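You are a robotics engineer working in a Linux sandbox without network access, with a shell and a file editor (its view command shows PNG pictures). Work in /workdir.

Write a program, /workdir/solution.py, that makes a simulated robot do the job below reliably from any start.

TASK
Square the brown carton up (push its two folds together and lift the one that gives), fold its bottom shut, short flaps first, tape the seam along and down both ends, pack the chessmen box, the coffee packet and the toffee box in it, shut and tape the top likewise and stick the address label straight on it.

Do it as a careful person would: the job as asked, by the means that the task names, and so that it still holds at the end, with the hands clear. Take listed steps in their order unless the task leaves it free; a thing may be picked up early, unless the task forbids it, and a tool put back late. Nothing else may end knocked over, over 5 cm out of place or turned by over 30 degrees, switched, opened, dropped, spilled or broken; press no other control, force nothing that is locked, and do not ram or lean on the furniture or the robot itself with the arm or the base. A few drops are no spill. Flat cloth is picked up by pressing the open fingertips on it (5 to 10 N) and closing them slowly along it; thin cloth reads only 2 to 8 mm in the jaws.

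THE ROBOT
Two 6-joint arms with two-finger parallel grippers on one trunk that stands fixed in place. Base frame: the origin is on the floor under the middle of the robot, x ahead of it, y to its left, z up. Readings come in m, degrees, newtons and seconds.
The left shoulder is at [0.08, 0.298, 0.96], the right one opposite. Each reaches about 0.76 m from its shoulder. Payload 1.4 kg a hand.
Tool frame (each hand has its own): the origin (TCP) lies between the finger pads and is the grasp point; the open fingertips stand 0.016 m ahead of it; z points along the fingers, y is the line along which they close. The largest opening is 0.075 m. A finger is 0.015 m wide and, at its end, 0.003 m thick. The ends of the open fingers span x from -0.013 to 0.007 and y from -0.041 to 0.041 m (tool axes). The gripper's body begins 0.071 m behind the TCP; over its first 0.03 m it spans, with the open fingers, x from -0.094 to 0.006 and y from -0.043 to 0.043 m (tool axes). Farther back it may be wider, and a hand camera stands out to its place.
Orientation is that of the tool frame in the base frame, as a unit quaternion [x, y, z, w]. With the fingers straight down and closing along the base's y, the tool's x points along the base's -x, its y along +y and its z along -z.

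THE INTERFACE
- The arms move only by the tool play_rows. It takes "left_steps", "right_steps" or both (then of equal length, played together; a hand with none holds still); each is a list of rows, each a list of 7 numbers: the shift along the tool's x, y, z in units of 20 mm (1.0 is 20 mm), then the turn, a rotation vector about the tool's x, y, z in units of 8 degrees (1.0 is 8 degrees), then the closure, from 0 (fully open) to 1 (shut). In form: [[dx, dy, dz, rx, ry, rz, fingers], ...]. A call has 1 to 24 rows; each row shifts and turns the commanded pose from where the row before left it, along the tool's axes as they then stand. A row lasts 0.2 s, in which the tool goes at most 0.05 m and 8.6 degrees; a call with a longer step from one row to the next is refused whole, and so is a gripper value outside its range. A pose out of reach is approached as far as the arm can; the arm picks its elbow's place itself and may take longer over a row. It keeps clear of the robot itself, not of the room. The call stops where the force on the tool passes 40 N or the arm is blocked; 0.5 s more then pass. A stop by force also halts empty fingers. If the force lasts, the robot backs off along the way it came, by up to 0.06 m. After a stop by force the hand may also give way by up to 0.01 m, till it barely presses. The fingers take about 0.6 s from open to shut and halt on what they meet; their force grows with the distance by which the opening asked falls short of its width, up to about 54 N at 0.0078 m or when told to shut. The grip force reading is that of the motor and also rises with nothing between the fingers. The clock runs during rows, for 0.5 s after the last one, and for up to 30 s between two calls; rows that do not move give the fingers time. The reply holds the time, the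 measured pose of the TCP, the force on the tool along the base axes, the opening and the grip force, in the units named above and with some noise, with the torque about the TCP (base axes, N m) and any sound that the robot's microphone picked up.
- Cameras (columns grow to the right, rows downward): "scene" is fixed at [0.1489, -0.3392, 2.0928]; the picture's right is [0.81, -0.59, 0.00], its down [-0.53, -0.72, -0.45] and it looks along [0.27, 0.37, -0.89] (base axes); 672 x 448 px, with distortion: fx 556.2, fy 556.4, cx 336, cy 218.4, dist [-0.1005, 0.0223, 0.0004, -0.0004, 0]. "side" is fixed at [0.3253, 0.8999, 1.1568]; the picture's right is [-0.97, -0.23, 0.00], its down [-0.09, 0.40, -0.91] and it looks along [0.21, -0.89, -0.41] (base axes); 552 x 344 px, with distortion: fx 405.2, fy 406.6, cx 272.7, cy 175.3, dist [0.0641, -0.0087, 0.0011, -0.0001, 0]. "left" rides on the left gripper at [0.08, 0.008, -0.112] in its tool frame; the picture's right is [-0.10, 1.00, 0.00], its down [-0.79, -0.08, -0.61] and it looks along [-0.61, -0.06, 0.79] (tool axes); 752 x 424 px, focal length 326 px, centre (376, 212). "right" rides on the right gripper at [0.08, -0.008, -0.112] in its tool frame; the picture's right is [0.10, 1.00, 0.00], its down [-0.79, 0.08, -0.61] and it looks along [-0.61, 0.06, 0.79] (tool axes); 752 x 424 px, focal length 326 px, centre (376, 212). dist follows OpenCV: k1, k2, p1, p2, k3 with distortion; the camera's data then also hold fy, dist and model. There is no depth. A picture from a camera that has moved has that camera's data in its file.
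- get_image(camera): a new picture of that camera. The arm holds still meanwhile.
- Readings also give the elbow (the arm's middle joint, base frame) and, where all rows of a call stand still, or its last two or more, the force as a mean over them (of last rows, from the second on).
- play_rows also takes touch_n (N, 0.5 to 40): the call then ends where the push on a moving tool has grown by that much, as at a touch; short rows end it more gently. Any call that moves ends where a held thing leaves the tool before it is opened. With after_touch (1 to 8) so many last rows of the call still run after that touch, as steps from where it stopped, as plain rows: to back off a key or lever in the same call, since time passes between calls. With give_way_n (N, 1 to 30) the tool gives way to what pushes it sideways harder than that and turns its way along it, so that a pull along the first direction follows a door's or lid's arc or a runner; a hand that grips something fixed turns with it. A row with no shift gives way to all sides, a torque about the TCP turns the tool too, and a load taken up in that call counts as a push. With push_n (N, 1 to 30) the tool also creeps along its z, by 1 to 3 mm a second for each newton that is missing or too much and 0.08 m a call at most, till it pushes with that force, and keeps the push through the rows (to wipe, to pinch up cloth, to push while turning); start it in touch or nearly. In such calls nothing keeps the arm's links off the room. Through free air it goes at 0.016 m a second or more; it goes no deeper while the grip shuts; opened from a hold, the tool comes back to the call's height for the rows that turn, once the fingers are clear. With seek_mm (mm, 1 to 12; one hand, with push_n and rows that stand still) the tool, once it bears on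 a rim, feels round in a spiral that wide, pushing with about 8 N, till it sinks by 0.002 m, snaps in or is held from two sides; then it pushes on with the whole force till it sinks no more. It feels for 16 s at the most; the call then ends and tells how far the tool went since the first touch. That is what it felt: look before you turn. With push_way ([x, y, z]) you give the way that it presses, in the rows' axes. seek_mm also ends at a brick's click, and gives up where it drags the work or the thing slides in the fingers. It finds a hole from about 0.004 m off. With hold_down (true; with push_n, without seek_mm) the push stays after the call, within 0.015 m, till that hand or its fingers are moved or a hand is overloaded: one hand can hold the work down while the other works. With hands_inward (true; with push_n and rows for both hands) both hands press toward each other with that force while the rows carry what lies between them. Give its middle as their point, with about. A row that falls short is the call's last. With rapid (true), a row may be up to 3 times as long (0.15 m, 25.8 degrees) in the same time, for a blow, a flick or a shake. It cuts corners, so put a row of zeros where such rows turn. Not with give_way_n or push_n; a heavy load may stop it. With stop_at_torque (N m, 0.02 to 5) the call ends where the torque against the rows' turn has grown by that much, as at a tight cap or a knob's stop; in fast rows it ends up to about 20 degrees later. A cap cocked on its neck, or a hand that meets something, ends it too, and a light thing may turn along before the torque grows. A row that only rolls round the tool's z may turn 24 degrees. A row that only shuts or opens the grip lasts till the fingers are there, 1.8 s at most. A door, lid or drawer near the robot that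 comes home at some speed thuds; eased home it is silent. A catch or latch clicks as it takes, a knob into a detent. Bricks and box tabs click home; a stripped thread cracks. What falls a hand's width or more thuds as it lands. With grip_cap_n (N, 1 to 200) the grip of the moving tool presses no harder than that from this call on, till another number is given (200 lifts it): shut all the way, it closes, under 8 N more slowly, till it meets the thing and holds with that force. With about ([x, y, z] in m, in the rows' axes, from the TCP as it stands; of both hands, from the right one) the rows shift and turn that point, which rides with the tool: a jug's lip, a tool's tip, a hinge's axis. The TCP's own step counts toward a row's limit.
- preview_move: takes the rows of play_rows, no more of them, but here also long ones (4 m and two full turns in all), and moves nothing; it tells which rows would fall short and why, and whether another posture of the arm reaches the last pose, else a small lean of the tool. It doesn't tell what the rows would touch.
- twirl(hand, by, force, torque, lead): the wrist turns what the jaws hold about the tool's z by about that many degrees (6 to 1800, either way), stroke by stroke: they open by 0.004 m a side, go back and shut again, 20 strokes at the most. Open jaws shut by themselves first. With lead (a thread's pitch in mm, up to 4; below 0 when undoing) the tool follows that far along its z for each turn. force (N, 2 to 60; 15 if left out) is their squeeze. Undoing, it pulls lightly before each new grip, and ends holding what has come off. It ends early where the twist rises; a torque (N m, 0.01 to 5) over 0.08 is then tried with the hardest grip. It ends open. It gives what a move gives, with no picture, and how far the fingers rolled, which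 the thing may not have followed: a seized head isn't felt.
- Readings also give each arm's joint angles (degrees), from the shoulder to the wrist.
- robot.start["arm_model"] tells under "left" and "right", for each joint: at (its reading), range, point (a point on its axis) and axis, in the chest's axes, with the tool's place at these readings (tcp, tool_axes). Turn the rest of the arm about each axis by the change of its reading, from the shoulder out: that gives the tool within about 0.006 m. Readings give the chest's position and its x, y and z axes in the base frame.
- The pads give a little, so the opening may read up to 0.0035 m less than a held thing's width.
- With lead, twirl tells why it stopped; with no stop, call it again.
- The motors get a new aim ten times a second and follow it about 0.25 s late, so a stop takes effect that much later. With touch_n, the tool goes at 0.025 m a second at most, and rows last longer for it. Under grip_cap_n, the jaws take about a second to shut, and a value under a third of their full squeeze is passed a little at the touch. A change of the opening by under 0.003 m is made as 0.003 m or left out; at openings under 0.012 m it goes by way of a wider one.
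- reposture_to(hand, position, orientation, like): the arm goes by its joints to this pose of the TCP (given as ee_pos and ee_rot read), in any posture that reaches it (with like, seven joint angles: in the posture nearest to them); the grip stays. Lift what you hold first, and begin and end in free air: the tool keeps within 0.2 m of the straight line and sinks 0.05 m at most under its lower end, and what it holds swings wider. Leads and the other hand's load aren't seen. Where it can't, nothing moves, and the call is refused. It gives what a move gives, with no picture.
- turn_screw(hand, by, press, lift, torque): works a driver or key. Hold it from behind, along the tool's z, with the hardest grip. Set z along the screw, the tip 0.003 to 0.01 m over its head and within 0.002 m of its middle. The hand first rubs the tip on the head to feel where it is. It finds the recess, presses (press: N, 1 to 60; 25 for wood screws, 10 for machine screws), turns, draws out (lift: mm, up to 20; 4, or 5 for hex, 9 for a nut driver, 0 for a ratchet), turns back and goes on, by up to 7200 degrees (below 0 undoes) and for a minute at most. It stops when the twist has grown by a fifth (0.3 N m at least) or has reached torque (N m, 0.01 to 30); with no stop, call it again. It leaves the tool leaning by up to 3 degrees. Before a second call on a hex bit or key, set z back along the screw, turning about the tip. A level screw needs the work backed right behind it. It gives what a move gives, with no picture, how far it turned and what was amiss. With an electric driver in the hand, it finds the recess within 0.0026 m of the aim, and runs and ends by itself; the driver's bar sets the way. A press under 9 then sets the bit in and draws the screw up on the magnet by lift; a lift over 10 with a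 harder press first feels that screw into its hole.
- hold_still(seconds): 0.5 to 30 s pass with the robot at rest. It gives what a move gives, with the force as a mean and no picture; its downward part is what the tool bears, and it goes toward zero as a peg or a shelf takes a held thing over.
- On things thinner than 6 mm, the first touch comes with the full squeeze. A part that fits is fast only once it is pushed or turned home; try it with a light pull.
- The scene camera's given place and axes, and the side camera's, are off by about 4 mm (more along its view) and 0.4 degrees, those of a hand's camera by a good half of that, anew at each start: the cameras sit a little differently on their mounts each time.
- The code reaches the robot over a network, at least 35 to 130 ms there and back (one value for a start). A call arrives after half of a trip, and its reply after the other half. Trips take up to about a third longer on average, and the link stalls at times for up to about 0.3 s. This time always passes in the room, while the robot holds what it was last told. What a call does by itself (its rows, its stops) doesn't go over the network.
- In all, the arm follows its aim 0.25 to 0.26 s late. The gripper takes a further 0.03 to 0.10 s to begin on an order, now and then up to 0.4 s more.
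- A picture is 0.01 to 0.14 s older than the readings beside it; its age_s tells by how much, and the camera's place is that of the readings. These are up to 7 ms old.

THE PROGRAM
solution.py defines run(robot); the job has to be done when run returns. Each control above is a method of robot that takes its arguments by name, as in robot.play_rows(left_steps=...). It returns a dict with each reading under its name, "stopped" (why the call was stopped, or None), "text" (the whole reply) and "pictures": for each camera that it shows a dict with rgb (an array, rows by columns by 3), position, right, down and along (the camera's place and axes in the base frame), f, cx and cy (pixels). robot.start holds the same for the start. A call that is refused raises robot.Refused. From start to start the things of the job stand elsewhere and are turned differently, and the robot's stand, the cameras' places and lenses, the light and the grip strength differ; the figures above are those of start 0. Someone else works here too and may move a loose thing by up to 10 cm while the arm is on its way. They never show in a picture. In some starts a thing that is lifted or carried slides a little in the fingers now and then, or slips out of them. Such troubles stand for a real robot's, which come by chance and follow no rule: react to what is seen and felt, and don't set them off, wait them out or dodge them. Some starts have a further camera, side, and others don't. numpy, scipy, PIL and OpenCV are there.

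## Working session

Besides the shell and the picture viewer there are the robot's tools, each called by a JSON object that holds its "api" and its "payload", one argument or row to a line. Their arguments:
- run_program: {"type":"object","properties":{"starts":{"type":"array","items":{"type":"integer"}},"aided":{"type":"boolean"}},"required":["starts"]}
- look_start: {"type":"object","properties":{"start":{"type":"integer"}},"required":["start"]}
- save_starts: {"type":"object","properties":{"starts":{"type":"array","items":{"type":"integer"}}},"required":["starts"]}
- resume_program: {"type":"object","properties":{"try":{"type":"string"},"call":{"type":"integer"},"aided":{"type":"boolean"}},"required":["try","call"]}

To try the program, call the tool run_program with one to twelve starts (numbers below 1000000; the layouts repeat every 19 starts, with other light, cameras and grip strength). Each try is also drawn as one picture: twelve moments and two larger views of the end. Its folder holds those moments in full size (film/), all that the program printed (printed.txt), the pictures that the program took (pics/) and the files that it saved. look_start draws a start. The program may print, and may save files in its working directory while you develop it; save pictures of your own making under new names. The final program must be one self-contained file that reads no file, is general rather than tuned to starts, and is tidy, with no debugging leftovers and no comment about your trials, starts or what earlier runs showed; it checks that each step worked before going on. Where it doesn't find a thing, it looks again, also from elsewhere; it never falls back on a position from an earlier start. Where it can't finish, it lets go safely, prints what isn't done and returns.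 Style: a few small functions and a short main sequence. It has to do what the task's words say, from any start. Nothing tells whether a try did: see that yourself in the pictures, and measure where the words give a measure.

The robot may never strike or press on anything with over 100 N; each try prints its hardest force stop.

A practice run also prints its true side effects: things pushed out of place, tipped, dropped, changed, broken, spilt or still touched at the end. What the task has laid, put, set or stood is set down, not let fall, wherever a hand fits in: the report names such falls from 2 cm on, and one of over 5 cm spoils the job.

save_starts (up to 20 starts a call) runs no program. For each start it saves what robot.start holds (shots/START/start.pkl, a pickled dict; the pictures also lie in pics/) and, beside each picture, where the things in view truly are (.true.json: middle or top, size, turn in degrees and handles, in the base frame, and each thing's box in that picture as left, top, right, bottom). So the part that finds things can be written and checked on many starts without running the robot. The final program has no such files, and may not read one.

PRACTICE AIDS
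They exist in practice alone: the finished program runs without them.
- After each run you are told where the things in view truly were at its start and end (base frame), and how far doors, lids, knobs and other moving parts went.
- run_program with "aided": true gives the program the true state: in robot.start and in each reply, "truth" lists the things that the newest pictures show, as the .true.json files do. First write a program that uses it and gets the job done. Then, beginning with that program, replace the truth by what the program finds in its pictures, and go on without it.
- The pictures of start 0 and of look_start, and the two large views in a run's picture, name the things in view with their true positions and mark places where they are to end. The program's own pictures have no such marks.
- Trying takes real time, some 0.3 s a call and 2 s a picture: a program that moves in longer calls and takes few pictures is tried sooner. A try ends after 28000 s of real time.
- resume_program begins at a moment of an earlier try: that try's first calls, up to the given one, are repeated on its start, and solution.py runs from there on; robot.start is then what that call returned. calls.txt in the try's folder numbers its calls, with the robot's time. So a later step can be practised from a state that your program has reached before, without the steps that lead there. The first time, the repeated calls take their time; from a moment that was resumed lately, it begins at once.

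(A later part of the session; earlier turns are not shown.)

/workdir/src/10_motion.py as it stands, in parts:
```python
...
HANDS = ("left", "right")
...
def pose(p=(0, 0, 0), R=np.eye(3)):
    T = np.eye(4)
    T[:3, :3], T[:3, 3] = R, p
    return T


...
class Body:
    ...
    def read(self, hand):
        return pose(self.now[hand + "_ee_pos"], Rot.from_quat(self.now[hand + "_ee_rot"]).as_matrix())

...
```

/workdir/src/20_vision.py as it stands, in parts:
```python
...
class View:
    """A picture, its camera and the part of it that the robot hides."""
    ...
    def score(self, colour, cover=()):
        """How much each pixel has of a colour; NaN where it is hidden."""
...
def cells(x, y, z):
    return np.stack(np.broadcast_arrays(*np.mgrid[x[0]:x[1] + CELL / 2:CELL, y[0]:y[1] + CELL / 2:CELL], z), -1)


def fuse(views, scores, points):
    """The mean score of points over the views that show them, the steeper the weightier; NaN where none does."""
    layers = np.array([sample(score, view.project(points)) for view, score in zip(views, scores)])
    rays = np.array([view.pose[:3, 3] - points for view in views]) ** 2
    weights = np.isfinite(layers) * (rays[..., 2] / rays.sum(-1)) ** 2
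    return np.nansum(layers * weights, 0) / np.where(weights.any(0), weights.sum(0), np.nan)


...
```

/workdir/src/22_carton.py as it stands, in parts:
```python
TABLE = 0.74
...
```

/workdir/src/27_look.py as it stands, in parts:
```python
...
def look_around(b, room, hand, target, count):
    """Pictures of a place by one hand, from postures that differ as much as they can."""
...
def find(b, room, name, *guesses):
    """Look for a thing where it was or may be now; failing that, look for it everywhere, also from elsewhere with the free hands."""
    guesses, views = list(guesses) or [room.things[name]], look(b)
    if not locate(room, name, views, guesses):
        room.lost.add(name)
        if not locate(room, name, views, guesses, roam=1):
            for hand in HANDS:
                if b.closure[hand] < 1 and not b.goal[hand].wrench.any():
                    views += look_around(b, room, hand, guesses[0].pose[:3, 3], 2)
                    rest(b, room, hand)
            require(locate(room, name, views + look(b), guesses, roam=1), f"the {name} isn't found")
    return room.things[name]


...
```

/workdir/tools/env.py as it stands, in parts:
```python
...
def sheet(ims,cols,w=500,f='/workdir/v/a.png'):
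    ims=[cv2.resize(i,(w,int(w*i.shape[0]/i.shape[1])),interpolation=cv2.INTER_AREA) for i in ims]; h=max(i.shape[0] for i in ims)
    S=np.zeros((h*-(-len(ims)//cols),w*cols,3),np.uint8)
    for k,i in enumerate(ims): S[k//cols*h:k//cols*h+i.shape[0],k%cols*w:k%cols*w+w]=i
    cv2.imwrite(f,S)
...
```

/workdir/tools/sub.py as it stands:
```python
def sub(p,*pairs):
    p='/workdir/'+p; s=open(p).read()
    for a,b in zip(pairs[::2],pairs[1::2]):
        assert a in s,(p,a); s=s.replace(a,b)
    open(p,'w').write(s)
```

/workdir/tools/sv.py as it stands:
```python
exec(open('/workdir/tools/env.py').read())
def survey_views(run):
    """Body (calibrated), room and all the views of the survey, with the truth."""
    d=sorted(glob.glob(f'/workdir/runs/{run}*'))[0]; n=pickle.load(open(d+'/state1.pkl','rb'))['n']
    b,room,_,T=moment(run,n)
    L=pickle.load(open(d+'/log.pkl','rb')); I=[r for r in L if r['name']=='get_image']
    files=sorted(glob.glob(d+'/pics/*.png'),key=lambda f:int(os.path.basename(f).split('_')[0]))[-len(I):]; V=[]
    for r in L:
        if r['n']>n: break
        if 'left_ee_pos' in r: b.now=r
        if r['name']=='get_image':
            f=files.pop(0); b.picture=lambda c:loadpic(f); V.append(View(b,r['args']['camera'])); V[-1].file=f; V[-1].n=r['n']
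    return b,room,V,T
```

```bash
cd /workdir; grep " label \| chessm " runs/078_start42/printed.txt | head -12; cat > /tmp/a.py <<'E'
exec(open('/workdir/tools/sv.py').read())
b,room,V,T=survey_views('078_start42'); k=[i for i,v in enumerate(V) if v.camera=='scene'][2]; V=V[:k+1]
ims=[cv2.imread(V[0].file),cv2.imread(V[k].file)]
for col,z in (('white',0.815),('wood',0.77)):
    L=fuse(V,[v.score(col) for v in V],cells((0.1,0.9),(-0.6,0.85),z))
    ims.append(cv2.cvtColor(np.uint8(np.nan_to_num(L,nan=0.4)[::-1,::-1]*255),cv2.COLOR_GRAY2BGR))
print(T['address label'],T['chessmen box'])
sheet(ims,2,672)
E
python3 /tmp/a.py
```

```text
  see #51 label met=0.24/3 [ 0.375 -0.392  0.815] yaw=0 err=[ 120 -187    0] 0.4
  see #55 label met=0.02/3 [0.474 0.27  0.815] yaw=15 err=[219 475   0] 14.5
  see #55 label met=0.32/3 [0.727 0.659 0.815] yaw=0 err=[472 864   0] 0.4
  see #71 chessm met=0.07/3 [0.943 0.365 0.761] yaw=-87 err=[473 505   0] -87.5
  see #75 chessm met=0.00/3 [0.32  0.17  0.761] yaw=0 err=[-150  310    0] 0.0
  see #75 chessm met=0.36/3 [ 0.435 -0.113  0.761] yaw=-92 err=[-35  27   0] 88.4
  see #97 label met=0.57/3 [ 0.34  -0.188  0.815] yaw=12 err=[85 17  0] 11.7
  see #97 chessm met=0.38/3 [ 0.431 -0.115  0.761] yaw=-85 err=[-39  25   0] -84.7
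  see #108 label met=0.71/1 [ 0.339 -0.184  0.815] yaw=12 err=[84 21  0] 11.5
  see #122 label met=0.60/1 [ 0.337 -0.186  0.815] yaw=12 err=[82 19  0] 11.7
  see #122 chessm met=0.87/1 [ 0.464 -0.146  0.761] yaw=1 err=[-6 -6  0] 1.4
  see #136 label met=0.83/1 [ 0.34  -0.185  0.815] yaw=11 err=[85 20  0] 11.1
{'name': 'address label', 'centre': [0.255, -0.205, 0.815], 'size': [0.076, 0.114, 0.0], 'yaw': -90.0, 'tilt': 0, 'foot_top_z': [0.814, 0.816]} {'name': 'chessmen box', 'centre': [0.47, -0.14, 0.761], 'size': [0.125, 0.055, 0.042], 'yaw': 0.0, 'tilt': 0, 'foot_top_z': [0.74, 0.782]}
```

View /workdir/v/a.png

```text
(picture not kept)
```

```bash
cd /workdir; python3 - <<'E'
import sys; sys.path.insert(0,'tools')
from sub import sub
sub('src/27_look.py','''    for hand in HANDS:
        views += look_around(b, room, hand, carton.pose[:3, 3], 7) + [View(b, "scene")]
''','''    for hand, side in zip(HANDS, (0.5, -0.22)):
        for target, count in ((carton.pose[:3, 3], 7), ((0.38, side, TABLE), 2)):
            views += look_around(b, room, hand, target, count) + [View(b, "scene")]
''')
E
cat src/50_tape.py src/40_handle.py; grep -v "see #.* \(chessm\|coffee\|toffee\|label\)" runs/078_start39/printed.txt | sed -n '/== 5/,$p' | cut -c1-170 | head -50
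```

```text
END = LONG / 2 + CARD + RADIUS
TAPING = gun_grip(10)


def roller(carton, grip, x, z, slope, force=(0, 0, 0)):
    """The gun's roller on the line of the seam, at a height over the shut flaps."""
    return Step(carton.pose @ gun_at((x, 0, z + TOP), X, slope) @ grip, carton.pose[:3, :3] @ force, at(inv(grip), ROLLER))


def sidestep(carton):
    """The right hand's way off the seam."""
    return [up(holder(carton, along, aside), z) for along, aside, z in ((0.04, 0, 0.008), (0.03, -0.05, 0.015), (-0.05, -0.125, 0.03))]


def move_gun(b, room, places, then=lambda T: [], fits=None):
    """The left hand lays the gun on one of these places, from where it can go on to the poses then(place)."""
    gun = room.things["gun"]
    grips = [gun_grip(lean, -1) for lean in (35, 25, 45, 15, 5, -3)]
    options = [({"left": from_above(grip, T, gun.pose) + then(T)}, 0.2 * effort(T, gun.pose) + 0.05 * k, (grip, T)) for T in places for k, grip in enumerate(grips)]
    grip, T = require(room.choose(options, ("gun", "fingers"), 0.055, fits and (lambda option: fits(gun.moved(option[1])))), "the tape gun can't be moved")
    pick(b, room, "left", "gun", grip)
    put(b, room, "left", T)
    find(b, room, "gun")


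def park_gun(b, room):
    """Lay the gun out of the carton's way and so that the left hand can take it for taping."""
    def clear(gun):
        return room.besides(**room.places).spare(gun, ("gun",), 0.09) / 0.08

    gun = room.things["gun"]
    if not room.choose([({"left": from_above(TAPING, gun.pose)}, 0, gun)], ("gun", "fingers"), 0.055, clear):
        places = [T @ MODELS["gun"].pose for T in grid(range(20, 45, 3), range(48, 79, 3), range(-70, 1, 10))]
        move_gun(b, room, places, partial(from_above, TAPING), clear)


def actual_grip(view, tool):
    """How the gun sits in the left hand, from the rims of its hub and its roll in that hand's picture."""
    rims = ROLL + disc(0.0368, (0.0247, 0.025), 12), ROLL + disc(0.0525, (0.0242, 0.0245), 12)
    view.hidden[:] = False
    x, met = fit([view] * 2, [view.score("red"), view.score("warm")], lambda x: [view.local(at(tool @ nudge(x) @ inv(TAPING), rim)) for rim in rims],
                 np.array([0.008, 0.0005, 0.005, 0.5, 6, 0.5]), (0.016, 0.012, 0.008, 0.004, 0.002, 0.001))
    print("   gun in hand", (x * [1e3, 1e3, 1e3, 1, 1, 1]).round(1), round(met, 2))  # dbg
    require(met > 0.4 and abs(x[4]) < 9 and abs(x[0]) < 0.018, "the tape gun has slid in the fingers")
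    return TAPING @ inv(nudge(x))


def lead_roller(b, carton, grip, *way, speed=0.03, rest=0):
    """Draw the roller through these points and tell where it has got to."""
    b.move(left=[roller(carton, grip, *point) for point in way], speed=speed, rest=rest)
    rolled(b, carton, grip)  # dbg
    return at(inv(carton.pose) @ b.tool("left") @ inv(grip), ROLLER) - TOP * Z


def tape_near_end(draw):
    """Roll up the near wall, lead the roller over the edge against the tape's pull and press it on the flaps."""
    draw((-END - 0.02, -0.043, 84), (-END, -0.043, 84), (-END, -0.043, 84, 6 * X), rest=3)
    draw((-END, -0.008, 84, 5.5 * X))
    draw((-END, -0.002, 84, 2 * X), (0.005 - END, RADIUS + 0.005, 80, X))
    x = -0.09
    for _ in range(6):
        lag = -0.09 - draw((x, RADIUS + 0.002, 75, 0.5 * X))[0]
        if lag < 0.005:
            return require(draw((x, RADIUS, 75, -12 * Z))[2] > -0.01, "the roller is off the carton")
        x += lag
    raise Trouble("the tape gun is stuck")


def tape_far_end(b, draw):
    """Keep the roller pressed down until it drops off the edge, roll down the wall and tilt the blade into the tape."""
    require(any(draw((x, RADIUS, 48, (0.5, 0, -7)))[2] < 0 for x in (0.13, 0.14, 0.15, 0.16)), "the roller doesn't pass the edge")
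    wall = draw((END + 0.022, -0.005, 44), (END + 0.02, -0.027, 40), (END + 0.004, -0.027, 40), (END + 0.004, -0.027, 40, -5 * X), rest=1)[0]
    draw((wall - 0.001, -0.027, 40, -6 * X), (wall - 0.001, -0.035, 40, -6 * X))
    whole = "snap" not in b.heard
    draw((wall - 0.001, -0.047, 40, -6 * X))
    b.heard = ""
    for slope in range(49, 66, 4):
        draw((wall - 0.001, -0.047, slope, -6 * X))
        if "snap" in b.heard:
            break
    draw((wall + 0.005, -0.047, slope), (END + 0.04, -0.04, 55))
    require("snap" in b.heard, "the tape isn't cut")
    require(whole, "the tape has torn")


def bare_spots(views, carton):
    """How many places along the seam and down its ends show plain card."""
    spots = [((x, 0, TOP), Z) for x in np.arange(-0.095, 0.1, 0.005)] + [((end * (LONG / 2 + CARD), 0, TOP - z), end * X) for end in (-1, 1) for z in (0.018, 0.024, 0.03)]
    middles, normals = np.moveaxis(spots, 1, 0)
    points, contrasts = at(carton.pose, middles[:, None] + np.outer((-0.011, 0.011, -0.045, 0.045), Y)), []
    for view in views:
        rays = at(inv(carton.pose), view.pose[:3, 3]) - middles
        facing = (rays * normals).sum(1) > 0.35 * np.linalg.norm(rays, axis=1)
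        contrasts.append(np.where(facing, sample(view.score("tape"), view.project(points)) @ (0.5, 0.5, -0.5, -0.5), np.nan))
    print("   tape", (100 * np.nan_to_num(np.fmax.reduce(contrasts), nan=0.99)[[*range(0, 39, 4), *range(39, 45)]]).astype(int))  # dbg
    return (np.fmax.reduce(contrasts) < 0.08).sum()


def tape(b, room):
    """The left hand draws the gun up the near end, along the seam and down the far end; the right hand holds the carton."""
    rest(b, room, "left")
    c = find(b, room, "carton")
    pick(b, room, "left", "gun", TAPING)
    room.travel("left", roller(c, TAPING, -END - 0.025, -0.02, 84).T, keep=0.02, rest=1)
    draw = partial(lead_roller, b, c, actual_grip(View(b, "left"), b.tool("left")))
    tape_near_end(draw)
    b.heard = ""
    b.move(right=sidestep(c), speed=0.1)
    draw((-0.02, RADIUS, 62, (0.5, 0, -12)), (0.09, RADIUS, 50, (0.5, 0, -12)), speed=0.04)
    require("rip" in b.heard, "no tape comes off the roll")
    b.move(right=[up(holder(c, -0.02), 0.03), holder(c, -0.02), Step(holder(c, -0.02), -18 * Z)], speed=0.1)
    draw((0.1, RADIUS, 48, (0.5, 0, -7)))
    tape_far_end(b, draw)
    b.move(right=[b.goal["right"].T, up(b.goal["right"].T, 0.04)])
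    rest(b, room, "right")
    put(b, room, "left", room.things["gun"].pose)
    rest(b, room, "left")
    views = look(b)
    require(bare_spots(views, confirm(b, room, "carton", views)) < 2, "the tape has a gap")


HOLD = on_flap(-0.03, 0.055, -52, -1)
TILT = 24


def low_way(room, carton, goal, hands):
    """Poses of the carton on a low way to the goal that clears the other things and along which the hands(pose) reach."""
    def clear(way):
        return min(distances((LATTICE @ carton.moved(T).boxes()).reshape(-1, 3), others).min() for T in way[1:-1]) / 0.025

    others, options = np.concatenate([thing.solid() for name, thing in room.things.items() if name not in ("carton", "table")]), []
    for lift, x, y in product((0.025, 0.06, 0.095), (0, -0.03, 0.03), (0, 0.025, 0.05, -0.025)):
        way = [set_on(carton, pose(np.sin(np.pi * s) ** 0.5 * np.array([x, y, 0])) @ blend(carton.pose, goal, s), lift).pose for s in np.linspace(0, 1, 9)]
        options.append(({hand: [hands(T)[hand] for T in way] for hand in hands(goal)}, 4 * lift + 2 * np.hypot(x, y), way))
    way = room.choose(options, ("carton",), 0, clear, least=-9)
    print("   low way", next(k for k, o in enumerate(options) if o[2] is way), room.ease)  # dbg
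    return way


def hold(b, room, hand="right", side=0, grip=HOLD):
    """Take the carton by an open flap."""
    b.closure[hand] = 0.4
    room.travel(hand, back(room.things["carton"].flap(side) @ grip, 0.06), keep=0.02, rest=1)
    T = confirm(b, room, "carton").flap(side) @ grip
    b.move(**{hand: [back(T, 0.05), T]}, speed=0.08)
    clamp(b, hand, CARD)
    check(b, room, "held")


def release(b, room, hand):
    let_go(b, room, hand, 0.035)
    b.move(**{hand: back(b.goal[hand].T, 0.06)}, rest=1)
    return find(b, room, "carton")


def bring(b, room, place):
    """Slide the open carton to a pose by one of its flaps."""
    for _ in range(4):
        carton = room.things["carton"] = room.things["carton"].renamed(place[:3, :3])
        goal, options = set_on(carton, place).pose, []
        if effort(goal, carton.pose) < 0.065:
            return
        for share, hand, side, skew, facing in product((1, 0.5, 0.25), HANDS, range(4), (52, 30, 10, -15), (-1, 1)):
            T, grip = blend(carton.pose, goal, share), on_flap(0.03 * facing * (1 - side % 2), 0.055, skew * facing, facing)
            poses = [back(c.flap(side) @ grip, d) for c in (carton, carton.moved(T)) for d in (0.06, 0)]
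            options.append(({hand: poses}, 2 * (1 - share) + side % 2 / 3 + abs(skew - 45) / 200, (hand, side, grip, T)))
        hand, side, grip, T = require(room.choose(options, ("carton",), 0.045), "no flap of the carton is within reach")
        print("  bring", hand, side, carton, "->", T[:2, 3].round(3), room.ease)  # dbg
        rest(b, room, HANDS[hand == "left"])
        hold(b, room, hand, side, grip)
        room.things["carton"] = room.things["carton"].moved(T)
        end = room.things["carton"].flap(side) @ grip
        b.move(**{hand: pose(0.007 * unit((end - b.goal[hand].T)[:3, 3] * (1, 1, 0))) @ end}, speed=0.08)
        release(b, room, hand)
        rest(b, room, hand)


def scoop(lying):
    """The right hand's poses before and on the upper flap of the lying carton."""
    T = lying.flap(2, 0) @ pose(0.065 * Z) @ spun(X, TILT) @ pose(-0.065 * Z) @ HOLD
    return [back(T, 0.06), T]


def stand(b, room):
    """Lift the lying carton by its upper flap and stand it on its far end."""
    if room.things["carton"].stands():
        return
    room.things["carton"] = room.things["carton"].renamed(LYING)
    if not room.choose([({"right": scoop(room.things["carton"])}, 0, True)], ("carton",), 0.05, least=0.1):
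        bring(b, room, room.homes["carton"])
    b.closure["right"] = 0.35
    room.travel("right", scoop(room.things["carton"])[0], keep=0.015, rest=1)
    carton = confirm(b, room, "carton")
    edge = carton.flap(0, under=True) @ pose((0, -CARD, FLAP * (carton.under[0] < 45)))
    tipped = [edge @ spun(X, t) @ inv(edge) @ carton.pose for t in np.linspace(0, TILT, 4)]
    grip, goal = inv(carton.pose) @ carton.flap(2, 0) @ HOLD, set_on(carton, room.places["work"].pose @ spun(Z, 180))
    way = low_way(room, carton.moved(tipped[-1]), goal.pose, lambda T: {"right": T @ grip})
    b.move(right=scoop(carton), speed=0.06)
    b.grip("right", 0.8, 2)
    b.move(right=[tip(at(T @ grip, TIP * Z), b.goal["right"].T[:3, :3]) for T in tipped], speed=0.08)
    clamp(b, "right", CARD)
    room.things["carton"] = goal.renamed(room.places["work"].pose[:3, :3])
    b.move(right=[T @ grip for T in way], speed=0.1, spin=25)
    b.move(right=goal.pose @ grip, speed=0.04)
    check(b, room, "stood")
    release(b, room, "right")
    room.places.pop("flat", None)


def at_ends(T, force=0.0, away=0.0):
    """The left and the right fingertip on the end walls of a carton in this pose."""
    axle, end = np.array([0, 0.035, -0.008]), (LONG / 2 + CARD + 0.002 + away) * X
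    pivot = aim(Z, T[:3, 0]) @ turn(X, 40 * T[2, 2] - 15) @ leaning(0, 51) @ turn(Z, -35 * T[2, 2])
    return Step(T @ tip(axle + end, leaning(-90, 70, -26)), -force * T[:3, 0]), Step(tip(at(T, axle - end), pivot), force * T[:3, 0])


def lay(b, room):
    """Take the standing carton between both hands and roll it onto its side: the left one drives, the right one is the pivot."""
    if not room.things["carton"].stands():
        return
    bring(b, room, room.places["work"].pose)
    b.closure.update(left=1, right=1)
    for hand, step in zip(HANDS, at_ends(room.things["carton"].pose, away=0.025)):
        room.travel(hand, step.T, keep=0.02, rest=1)
    carton = confirm(b, room, "carton")
    goal = set_on(carton, room.places["lying"].pose @ spun(X, 90))
    way = low_way(room, carton, goal.pose, lambda T: {hand: step.T for hand, step in zip(HANDS, at_ends(T))})
    b.pair([at_ends(carton.pose, away=0.02), at_ends(carton.pose), at_ends(carton.pose, 10)], speed=0.04)
    check(b, room, "squeezed")
    room.things["carton"] = goal.renamed(LYING)
    room.homes["carton"] = room.things["carton"].pose
    b.pair([at_ends(T, 10) for T in way], speed=0.1, spin=30)
    check(b, room, "turned")
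    b.pair([at_ends(goal.pose, 10), at_ends(goal.pose), at_ends(goal.pose, away=0.025)], speed=0.04)
    rest(b, room, "left")
    find(b, room, "carton")
== 5 shut and tape the bottom #198 t=365 cpu=46
  see #205 carton met=0.68/1 [0.411 0.11  0.866] yaw=48.9 z=1.00 a=89 un=[0 0 0 0] ov=[1 0 0 2] err=[-2  1 -1] 1.0 a-1
  see #205 gun met=0.56/1 [0.532 0.432 0.769] yaw=138 err=[237 -24   0] -48.2
  see #210 carton met=0.73/1 [0.412 0.107 0.866] yaw=47.9 z=1.00 a=90 un=[0 0 0 0] ov=[ 2 -1 -1  2] err=[-1 -2 -1] 0.1 a-0
 held #212 [0.415 0.107 0.867] yaw=48.0 z=1.00 a=90 un=[0 1 1 0] ov=[2 0 0 0] | r [ 1 -2 -1] 0d F=[1 0 1] o=2.4 
 flap 1 #221 [0.417 0.116 0.866] yaw=48.2 z=1.00 a=85 un=[2 1 1 0] ov=[-11 147   0   0] | l [11 -9  7] 4d F=[ 1 -6  9] o=0.0 | r [0 0 0] 1d F=[3 4 1] o=2.4 
 flap 3 #225 [0.42  0.112 0.867] yaw=46.8 z=1.00 a=87 un=[0 1 1 0] ov=[ 0 90  0 95] | l [ 2 -3  3] 1d F=[ 1 -1  6] o=0.0 | r [ 3 -1  0] 1d F=[ 2  3 -1] o=2.4 
 astride #229 [0.421 0.115 0.866] yaw=46.6 z=1.00 a=89 un=[0 1 1 0] ov=[ 0 90  0 93] | l [0 0 0] 0d F=[0 0 0] o=0.0 | r [5 0 3] 1d F=[-5 -4 11] o=27.6 
 flap 2 #230 [0.425 0.111 0.866] yaw=46.7 z=1.00 a=89 un=[4 1 1 0] ov=[ 2 90 90 97] | l [-3  2 -4] 1d F=[0 1 7] o=0.0 | r [ 3 -1  0] 1d F=[-2 -2  7] o=27.6 
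 again #233 [0.425 0.112 0.866] yaw=46.3 z=1.00 a=89 un=[4 1 1 0] ov=[  1  91  90 101] | l [-5  2 -8] 2d F=[ 0  0 17] o=0.0 | r [ 1 -3 -2] 0d F=[-2 -1  6] o=27.6 
 shut #242 [0.419 0.117 0.865] yaw=46.3 z=1.00 a=89 un=[0 1 7 0] ov=[90 90 90 90] | l [ 3  0 -1] 0d F=[ 1 -2 -3] o=0.0 | r [ -3  -5 -13] 2d F=[ 0  0 20] o=74.5 
  see #248 carton met=0.56/1 [0.417 0.116 0.866] yaw=45.6 z=1.00 a=90 un=[0 0 0 0] ov=[90 90 90 90] err=[-1  0  0] -0.6 a1
  see #253 gun met=0.63/1 [0.538 0.436 0.769] yaw=141 err=[242 -19   0] -45.1
 gripped #255  | l [3 0 1] 0d F=[-6 -1  1] o=22.7 | r [ -3  -5 -13] 2d F=[-1  0 19] o=74.5 
   gun in hand [ 2.7 -0.3  3.9 -0.1 -7.1 -0.4] 0.75
  roller #260 [-72  11 -45] [-1 -2 -3] true -119 9 174 s-131 c[ 1 -8  0] o=22.7 
  roller #261 [-77   8  -9] [ 2  4 -8] true -118 7 208 s-132 c[ 1 -8  0] o=22.7 
  roller #262 [-108    3   15] [-1  3 -8] true -116 4 238 s-141 c[ 1 -8  0] o=22.7 
  roller #263 [-82   4  11] [-1  3 -7] true -67 3 233 s-147 c[ 1 -8  0] o=22.7 
  roller #264 [-92  68 -37] [ 0  0 -2] true -68 32 180 s-149 c[ 1 -8  0] o=22.7 
Trouble: the roller is off the carton
   at step/tape/tape_near_end/require #264 [22.7, 74.5] 
 put #268  | l [-9  3 10] 3d F=[1 0 3] o=20.6 
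  see #277 carton met=0.52/6 [0.422 0.105 0.866] yaw=46.4 z=1.00 a=88 un=[0 0 0 0] ov=[54 90 56 90] err=[-1  1  0] 0.4 a-1
  see #277 gun met=0.55/3 [0.538 0.415 0.769] yaw=144 err=[241   2   0] -48.3
 gripped #284  | l [ 0 -1  0] 0d F=[1 0 1] o=49.3 
 put #287  | l [-1 -2  2] 1d F=[0 0 3] o=49.3 
 again #296 [0.426 0.103 0.866] yaw=44.8 z=1.00 a=89 un=[2 1 1 0] ov=[52 90 90 90] | l [-4 -1 -8] 1d F=[-1  0 16] o=0.0 
 shut #299 [0.425 0.103 0.866] yaw=44.8 z=1.00 a=89 un=[1 1 1 0] ov=[90 90 90 90] | l [ 1 -1 -1] 0d F=[ 3  1 -2] o=0.0 | r [ -2  -5 -14] 2d F=[-2 -2 20] o=74.5 
  see #305 carton met=0.70/1 [0.425 0.101 0.866] yaw=45.2 z=1.00 a=88 un=[0 0 0 0] ov=[90 90 90 90] err=[ 0 -2  0] 0.4 a-1
  see #310 gun met=0.55/1 [0.528 0.413 0.769] yaw=141 err=[248 -54   0] -28.6
 gripped #312  | l [1 2 1] 1d F=[5 1 0] o=21.7 | r [ -2  -4 -13] 2d F=[-1 -1 20] o=74.5 
   gun in hand [-3.1 -0.5 -2.4  0.3  0.7 -0.7] 0.83
  roller #317 [-78   7 -44] [ 0  1 -5] true -124 -0 175 s-131 c[2 0 0] o=21.7 
  roller #318 [-81   7 -10] [ 0 -1 -7] true -122 -2 210 s-132 c[2 0 0] o=21.7 
  roller #319 [-108    2   13] [-1  0 -7] true -117 -5 237 s-141 c[2 0 0] o=21.7 
  roller #320 [-81   3  11] [-1  1 -4] true -69 -5 235 s-146 c[2 0 0] o=21.7 
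  roller #321 [-92  65 -44] [ 0  0 -4] true -68 23 174 s-149 c[2 0 0] o=21.7 
Trouble: the roller is off the carton
   at step/tape/tape_near_end/require #321 [21.7, 74.5] 
 put #325  | l [-13  -4  10] 3d F=[ 2 -2  5] o=21.0 
  see #334 carton met=0.59/2 [0.43  0.08  0.866] yaw=46.5 z=1.00 a=89 un=[0 0 0 0] ov=[54 87 54 88] err=[-1  0  0] 0.1 a-1
  see #334 gun met=0.41/3 [0.524 0.382 0.769] yaw=151 err=[235  37   0] -51.0
Trouble: the tape gun can't be moved
   at step/make_room/park_gun/move_gun/require #334 [74.9, 74.5] 
  see #339 carton met=0.64/1 [0.43  0.079 0.866] yaw=46.7 z=1.00 a=88 un=[0 0 0 0] ov=[54 89 55 87] err=[-1  0  0] 0.3 a-1
  see #339 gun met=0.53/3 [0.526 0.388 0.769] yaw=154 err=[237  42   0] -48.4
Trouble: the tape gun can't be moved
   at step/make_room/park_gun/move_gun/require #339 [74.9, 74.5] 
  see #344 carton met=0.63/1 [0.43  0.079 0.866] yaw=46.8 z=1.00 a=88 un=[0 0 0 0] ov=[54 90 55 87] err=[-1  0  0] 0.4 a-1
```

```bash
cd /workdir; grep -v "see #.* \(chessm\|coffee\|toffee\|label\)" runs/078_start47/printed.txt | sed -n '/ tape \[/,$p' | cut -c1-190 | head -16; echo; grep -v "see #.* \(chessm\|coffee\|toffee\|label\)" runs/078_start55/printed.txt | sed -n '/== 4/,$p' | cut -c1-190 | head -32; cat src/45_fold.py
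```

```text
   tape [27 30 30 31 33 32 32 32 29 28 31 27 27 99 99 99]
== 6 lay the carton on its side #267 t=501 cpu=46
  see #272 carton met=0.44/6 [0.421 0.114 0.866] yaw=47.0 z=1.00 a=86 un=[0 0 0 0] ov=[51 90 56 90] err=[-6  0  0] 1.5 a-2
  see #278 carton met=0.62/1 [0.422 0.115 0.866] yaw=45.6 z=1.00 a=84 un=[0 0 0 0] ov=[52 91 56 90] err=[-6  1  0] 0.1 a-3
   low way 0 (0.59, 0.1)
 squeezed #279 [0.431 0.113 0.866] yaw=47.6 z=1.00 a=87 un=[0 1 1 0] ov=[90 90 90 90] | l [-4 -3  0] 0d F=[10  9 -2] o=0.0 | r [2 2 3] 1d F=[-7 -7  0] o=0.0 
 turned #281 [0.408 0.136 0.839] yaw=-80.2 z=0.54 a=93 un=[90 90 90 90] ov=[1 0 1 1] | l [ 2 -3  1] 2d F=[-8  9 -1] o=0.0 | r [-6  3  0] 1d F=[ -6 -11   0] o=0.0 
  see #288 carton met=0.47/3 [0.333 0.119 0.819] yaw=-77.7 z=-0.00 a=92 un=[52 90 56 91] ov=[0 0 1 0] err=[-6 -1  1] -0.3 a-0
== 7 stand it on its bottom #288 t=530 cpu=51
  see #295 carton met=0.58/1 [0.333 0.119 0.819] yaw=-77.5 z=-0.00 a=92 un=[52 90 56 91] ov=[0 1 1 1] err=[-7 -1  1] 0.1 a-0
Trouble: no flap of the carton is within reach
   at step/stand/bring/require #295 [74.9, 74.9] snap
  see #300 carton met=0.60/1 [0.333 0.119 0.819] yaw=-77.4 z=-0.00 a=92 un=[52 90 56 91] ov=[0 1 1 2] err=[-7 -1  1] 0.1 a-0
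Trouble: no flap of the carton is within reach
   at step/stand/bring/require #300 [74.9, 74.9] snap
  see #305 carton met=0.59/1 [0.333 0.119 0.819] yaw=-77.5 z=-0.00 a=92 un=[52 90 56 91] ov=[0 1 2 2] err=[-7 -1  1] -0.0 a-0

== 4 stand it up #136 t=280 cpu=35
  see #141 carton met=0.91/1 [0.397 0.113 0.818] yaw=-80.4 z=-0.00 a=93 un=[0 0 0 0] ov=[0 0 0 1] err=[-3  1  0] 0.2 a0
  see #146 carton met=0.89/1 [0.397 0.113 0.818] yaw=-80.7 z=0.00 a=93 un=[0 0 0 0] ov=[ 0  0 -1  1] err=[-3  1  0] -0.2 a0
   low way 0 (1.0, 0.1)
 stood #153 [0.425 0.128 0.868] yaw=47.9 z=1.00 a=90 un=[0 1 1 0] ov=[0 0 0 0] | r [1 0 0] 0d F=[-1  0  2] o=2.5 
  see #159 carton met=0.77/1 [0.423 0.128 0.866] yaw=48.4 z=1.00 a=90 un=[0 0 0 0] ov=[-1  1  0  1] err=[-3  0 -1] 0.4 a-1
== 5 shut and tape the bottom #159 t=306 cpu=37
  see #166 carton met=0.78/1 [0.422 0.13  0.866] yaw=49.1 z=1.00 a=89 un=[0 0 0 0] ov=[0 1 1 1] err=[-3  2 -1] 1.2 a-2
  see #171 carton met=0.82/1 [0.423 0.128 0.866] yaw=48.8 z=1.00 a=89 un=[0 0 0 0] ov=[0 1 0 1] err=[-2  0 -1] 0.8 a-1
 held #173 [0.428 0.125 0.866] yaw=48.3 z=1.00 a=90 un=[0 1 1 0] ov=[0 0 0 0] | r [ 2 -1  3] 0d F=[-1  0  0] o=2.5 
 flap 1 #182 [0.434 0.134 0.866] yaw=48.3 z=1.00 a=86 un=[0 1 1 0] ov=[-11 142   0   0] | l [  9 -11   6] 3d F=[-4 -6  6] o=0.0 | r [4 3 3] 1d F=[-2  0  0] o=2.5 
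 flap 3 #186 [0.434 0.13  0.867] yaw=47.5 z=1.00 a=87 un=[0 1 0 0] ov=[ 0 87  0 95] | l [ 0 -4  3] 1d F=[ 0 -2  5] o=0.0 | r [4 2 5] 1d F=[2 2 1] o=2.5 
 astride #190 [0.433 0.134 0.866] yaw=47.6 z=1.00 a=89 un=[0 1 1 0] ov=[ 0 87  0 91] | l [0 1 0] 1d F=[-2  1 -1] o=0.0 | r [3 2 5] 1d F=[-2 -3 10] o=27.7 
 flap 2 #191 [0.459 0.107 0.865] yaw=49.6 z=1.00 a=88 un=[  0   1 -14   0] ov=[ 7 86  3 97] | l [-24  16 -19] 7d F=[-13   9  17] o=0.0 | r [ 23 -20   2] 7d F=[ 7 -8  1] o=28.6 
 again #194 [0.475 0.127 0.866] yaw=29.8 z=1.00 a=88 un=[ 0  1 -1  0] ov=[ 0 86  3 99] | l [-42  10 -42] 13d F=[4 1 0] o=0.0 | r [ 5 -4  1] 1d F=[1 0 6] o=27.7 
 shut #203 [0.543 0.161 0.819] yaw=59.3 z=0.00 a=92 un=[ 2 85  0 56] ov=[1 2 0 0] | l [-1  0  0] 0d F=[ 0 -1 -2] o=0.0 | r [ -1 -14 -30] 5d F=[ 0 -1 13] o=75.0 
  see #209 carton met=0.21/3 [0.502 0.189 0.866] yaw=59.2 z=1.00 a=89 un=[0 0 0 0] ov=[90 90 90 90] err=[-42  28  47] -0.0 a2
  see #209 carton met=0.22/3 [0.501 0.189 0.866] yaw=-121.4 z=1.00 a=89 un=[0 0 0 0] ov=[90 90 90 90] err=[-42  28  47] -0.7 a2
  see #218 carton met=0.29/3 [0.5   0.19  0.866] yaw=-121.2 z=1.00 a=89 un=[0 0 0 0] ov=[90 90 90 90] err=[-43  28  47] -0.5 a-3
Trouble: the carton isn't found
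   at step/tape/find/require #218 [75.0, 75.0] 
  see #224 carton met=0.20/6 [0.502 0.189 0.866] yaw=-120.1 z=1.00 a=89 un=[0 0 0 0] ov=[90 90 90 90] err=[-41  28  47] 0.6 a-3
  see #228 carton met=0.22/6 [0.502 0.189 0.866] yaw=-120.3 z=1.00 a=89 un=[0 0 0 0] ov=[90 90 90 90] err=[-41  28  47] 0.5 a-3
  see #228 carton met=0.21/6 [0.502 0.189 0.866] yaw=59.9 z=1.00 a=89 un=[0 0 0 0] ov=[90 90 90 90] err=[-41  28  47] 0.7 a-3
  see #244 carton met=0.24/6 [0.5   0.19  0.866] yaw=-121.0 z=1.00 a=90 un=[0 0 0 0] ov=[54 90 62 90] err=[-43  29  47] -0.3 a-3
Trouble: the carton isn't found
   at review/find/require #244 [75.0, 75.0] 
  see #249 carton met=0.20/6 [0.502 0.189 0.866] yaw=-120.2 z=1.00 a=89 un=[0 0 0 0] ov=[90 90 90 90] err=[-41  28  47] 0.5 a-3
  see #253 carton met=0.19/6 [0.502 0.189 0.866] yaw=-120.3 z=1.00 a=89 un=[0 0 0 0] ov=[90 90 90 90] err=[-41  28  47] 0.5 a-3
  see #253 carton met=0.20/6 [0.502 0.189 0.866] yaw=-120.3 z=1.00 a=89 un=[0 0 0 0] ov=[90 90 90 90] err=[-41  28  47] 0.5 a-3
  see #269 carton met=0.22/6 [0.5   0.189 0.866] yaw=-121.0 z=1.00 a=89 un=[0 0 0 0] ov=[90 90 90 90] err=[-43  28  47] -0.2 a-3
Trouble: the carton isn't found


def pusher(carton, side, fold, along, R, finger=0.0, out=0.058):
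    """A fingertip that pushes on the outside of a flap; R is in the carton's axes."""
    flap = carton.flap(side, fold)
    T = tip(at(flap, (along, -CARD - 0.003, out)), carton.pose[:3, :3] @ R, (0.002, finger, TIP - 0.002))
    return Step(T, (6, 4)[side % 2] * ramp(fold, -1, 10) * flap[:3, 1])


def on_far_flap(carton, fold):
    R = leaning(0, np.interp(fold, (0, 90, 160), (0, 15, 25)), np.interp(fold, (30, 90), (-28, -8)))
    return pusher(carton, 1, fold, np.interp(fold, (50, 90), (-0.04, -0.005)), R)


def on_left_flap(carton, fold):
    return pusher(carton, 2, fold, 0.075, leaning(-90, np.interp(fold, (-20, 20), (40, 50))))


def astride(carton, fold):
    """The right hand, open around its long flap, with the inner finger on the near short flap."""
    return pusher(carton, 3, fold, 0.065, HOLD[:3, :3], out=0.05)


def holder(carton, along, aside=0.0):
    """The right hand's pose with a fingertip on each shut flap."""
    return carton.pose @ tip((along, aside, TOP), leaning(52, 57), (0.007, 0, TIP))


def fold_far(b, room):
    """The left hand starts the far short flap in its jaws and then creases it so far in that it stays level."""
    c = room.things["carton"]
    upright, aside = c.flap(0, 0) @ HOLD, c.flap(0, -12) @ HOLD
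    if c.over[1] < 15:
        way = [c.flap(1, a) @ on_flap(-0.005, 0.053, 38, 1) for a in range(0, 51, 10)]
        b.closure["left"] = 0.3
        room.travel("left", back(way[0], 0.05), keep=0.02)
        b.move(left=way[0], speed=0.08)
        clamp(b, "left", CARD)
        b.move(left=way, right=[blend(upright, aside, s) for s in np.linspace(0, 1, 6)], spin=25)
        c.over[1] = 25
        b.move(left=way[3], right=upright)
        b.grip("left", 0.6, 2)
        b.move(left=back(way[3], 0.05), speed=0.1)
    b.closure["left"] = 1
    folds = np.linspace(0, 160 if c.under[0] < 45 else 150, 17)
    way = [on_far_flap(c, a) for a in folds]
    room.travel("left", way[0].T, keep=0.02)
    c.over[1] = 88
    b.move(left=way, right=[blend(upright, aside, ramp(a, 80, 120)) for a in folds], speed=0.07)
    check(b, room, "flap 1")
    b.wait(10)
    b.move(left=[way[-3].T, way[-6].T, back(way[-7].T, 0.1)], right=[aside, upright], speed=0.1)


def fold_near(b, room):
    """The left hand creases the near short flap; the right one holds it down until the left long flap lies over it."""
    c = room.things["carton"]
    way = [pusher(c, 3, a, -0.025, leaning(-90, np.interp(a, (30, 90), (45, 27)), np.interp(a, (30, 90), (0, -20)))) for a in range(-20, 101, 10)]
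    room.travel("left", up(way[0].T, 0.03), keep=0.02)
    c.over[3] = 55
    b.move(left=way, speed=0.07)
    check(b, room, "flap 3")
    b.move(left=back(way[-3].T, 0.1))
    way = [on_left_flap(c, a) for a in range(-20, 91, 10)]
    room.travel("left", way[0].T, keep=0.02)
    b.closure["right"] = 0.63
    b.move(right=c.flap(0, 0) @ pose(0.012 * Y) @ HOLD, speed=0.03)
    b.move(right=[up(astride(c, 20).T, 0.01), astride(c, 20).T, astride(c, 40).T] + [astride(c, a) for a in range(60, 101, 10)], speed=0.08)
    check(b, room, "astride")
    down, inward, c.over[2:] = astride(c, 100), c.pose[:3, 1], (50, 80)
    b.move(left=way, right=[Step(down.T, down.wrench[:3] - 0.7 * (s.wrench[:3] @ inward) * inward) for s in way], speed=0.07)
    check(b, room, "flap 2")
    b.move(left=[s.T for s in way[:4:-1]], speed=0.1)


def fold_long(b, room):
    """The left hand presses its long flap down, the right one folds the other and then holds both."""
    c = room.things["carton"]
    way = [pusher(c, 2, a, -0.085, leaning(-95, 55)).T for a in range(30, 91, 15)]
    b.closure["left"] = 1
    room.travel("left", way[0], keep=0.01)
    c.over[1:] = 90
    b.move(left=way + [Step(way[-1], -15 * Z)], speed=0.1)
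    check(b, room, "again")
    if c.over[0] < 15:
        way = [c.flap(0, a) @ on_flap(-0.055, 0.053, -58, -1) for a in range(0, 51, 10)]
        b.move(right=[c.flap(0, 0) @ pose(0.012 * Y * (b.closure["right"] < 1)) @ HOLD, way[0]], speed=0.08)
        clamp(b, "right", CARD)
        b.move(right=way, spin=25)
        c.over[0] = 26
        b.move(right=way[3])
        b.grip("right", 0.6, 2)
        b.move(right=pose(0.04 * c.flap(0, 30)[:3, 2]) @ way[3])
    way = [pusher(c, 0, a, np.interp(a, (40, 90), (0.06, 0.07)), leaning(np.interp(a, (20, 90), (25, 52)), 57), finger=-0.039) for a in range(0, 91, 15)]
    b.closure["right"] = 0
    room.travel("right", up(way[0].T, 0.03), keep=0.008)
    c.over[0] = 90
    b.move(right=way + [Step(holder(c, 0.04), -18 * Z)], speed=0.07)
    b.move(left=back(b.goal["left"].T, 0.08))
    check(b, room, "shut")


def fold(b, room):
    """Fold the standing carton's upper end shut, short flaps first. The right hand stays on it."""
    if room.things["carton"].over.max() < 15:
        bring(b, room, room.places["work"].pose)
    if room.things["carton"].over[0] < 15:
        hold(b, room)
    if room.things["carton"].over[2] < 30:
        fold_far(b, room)
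        fold_near(b, room)
    fold_long(b, room)
```

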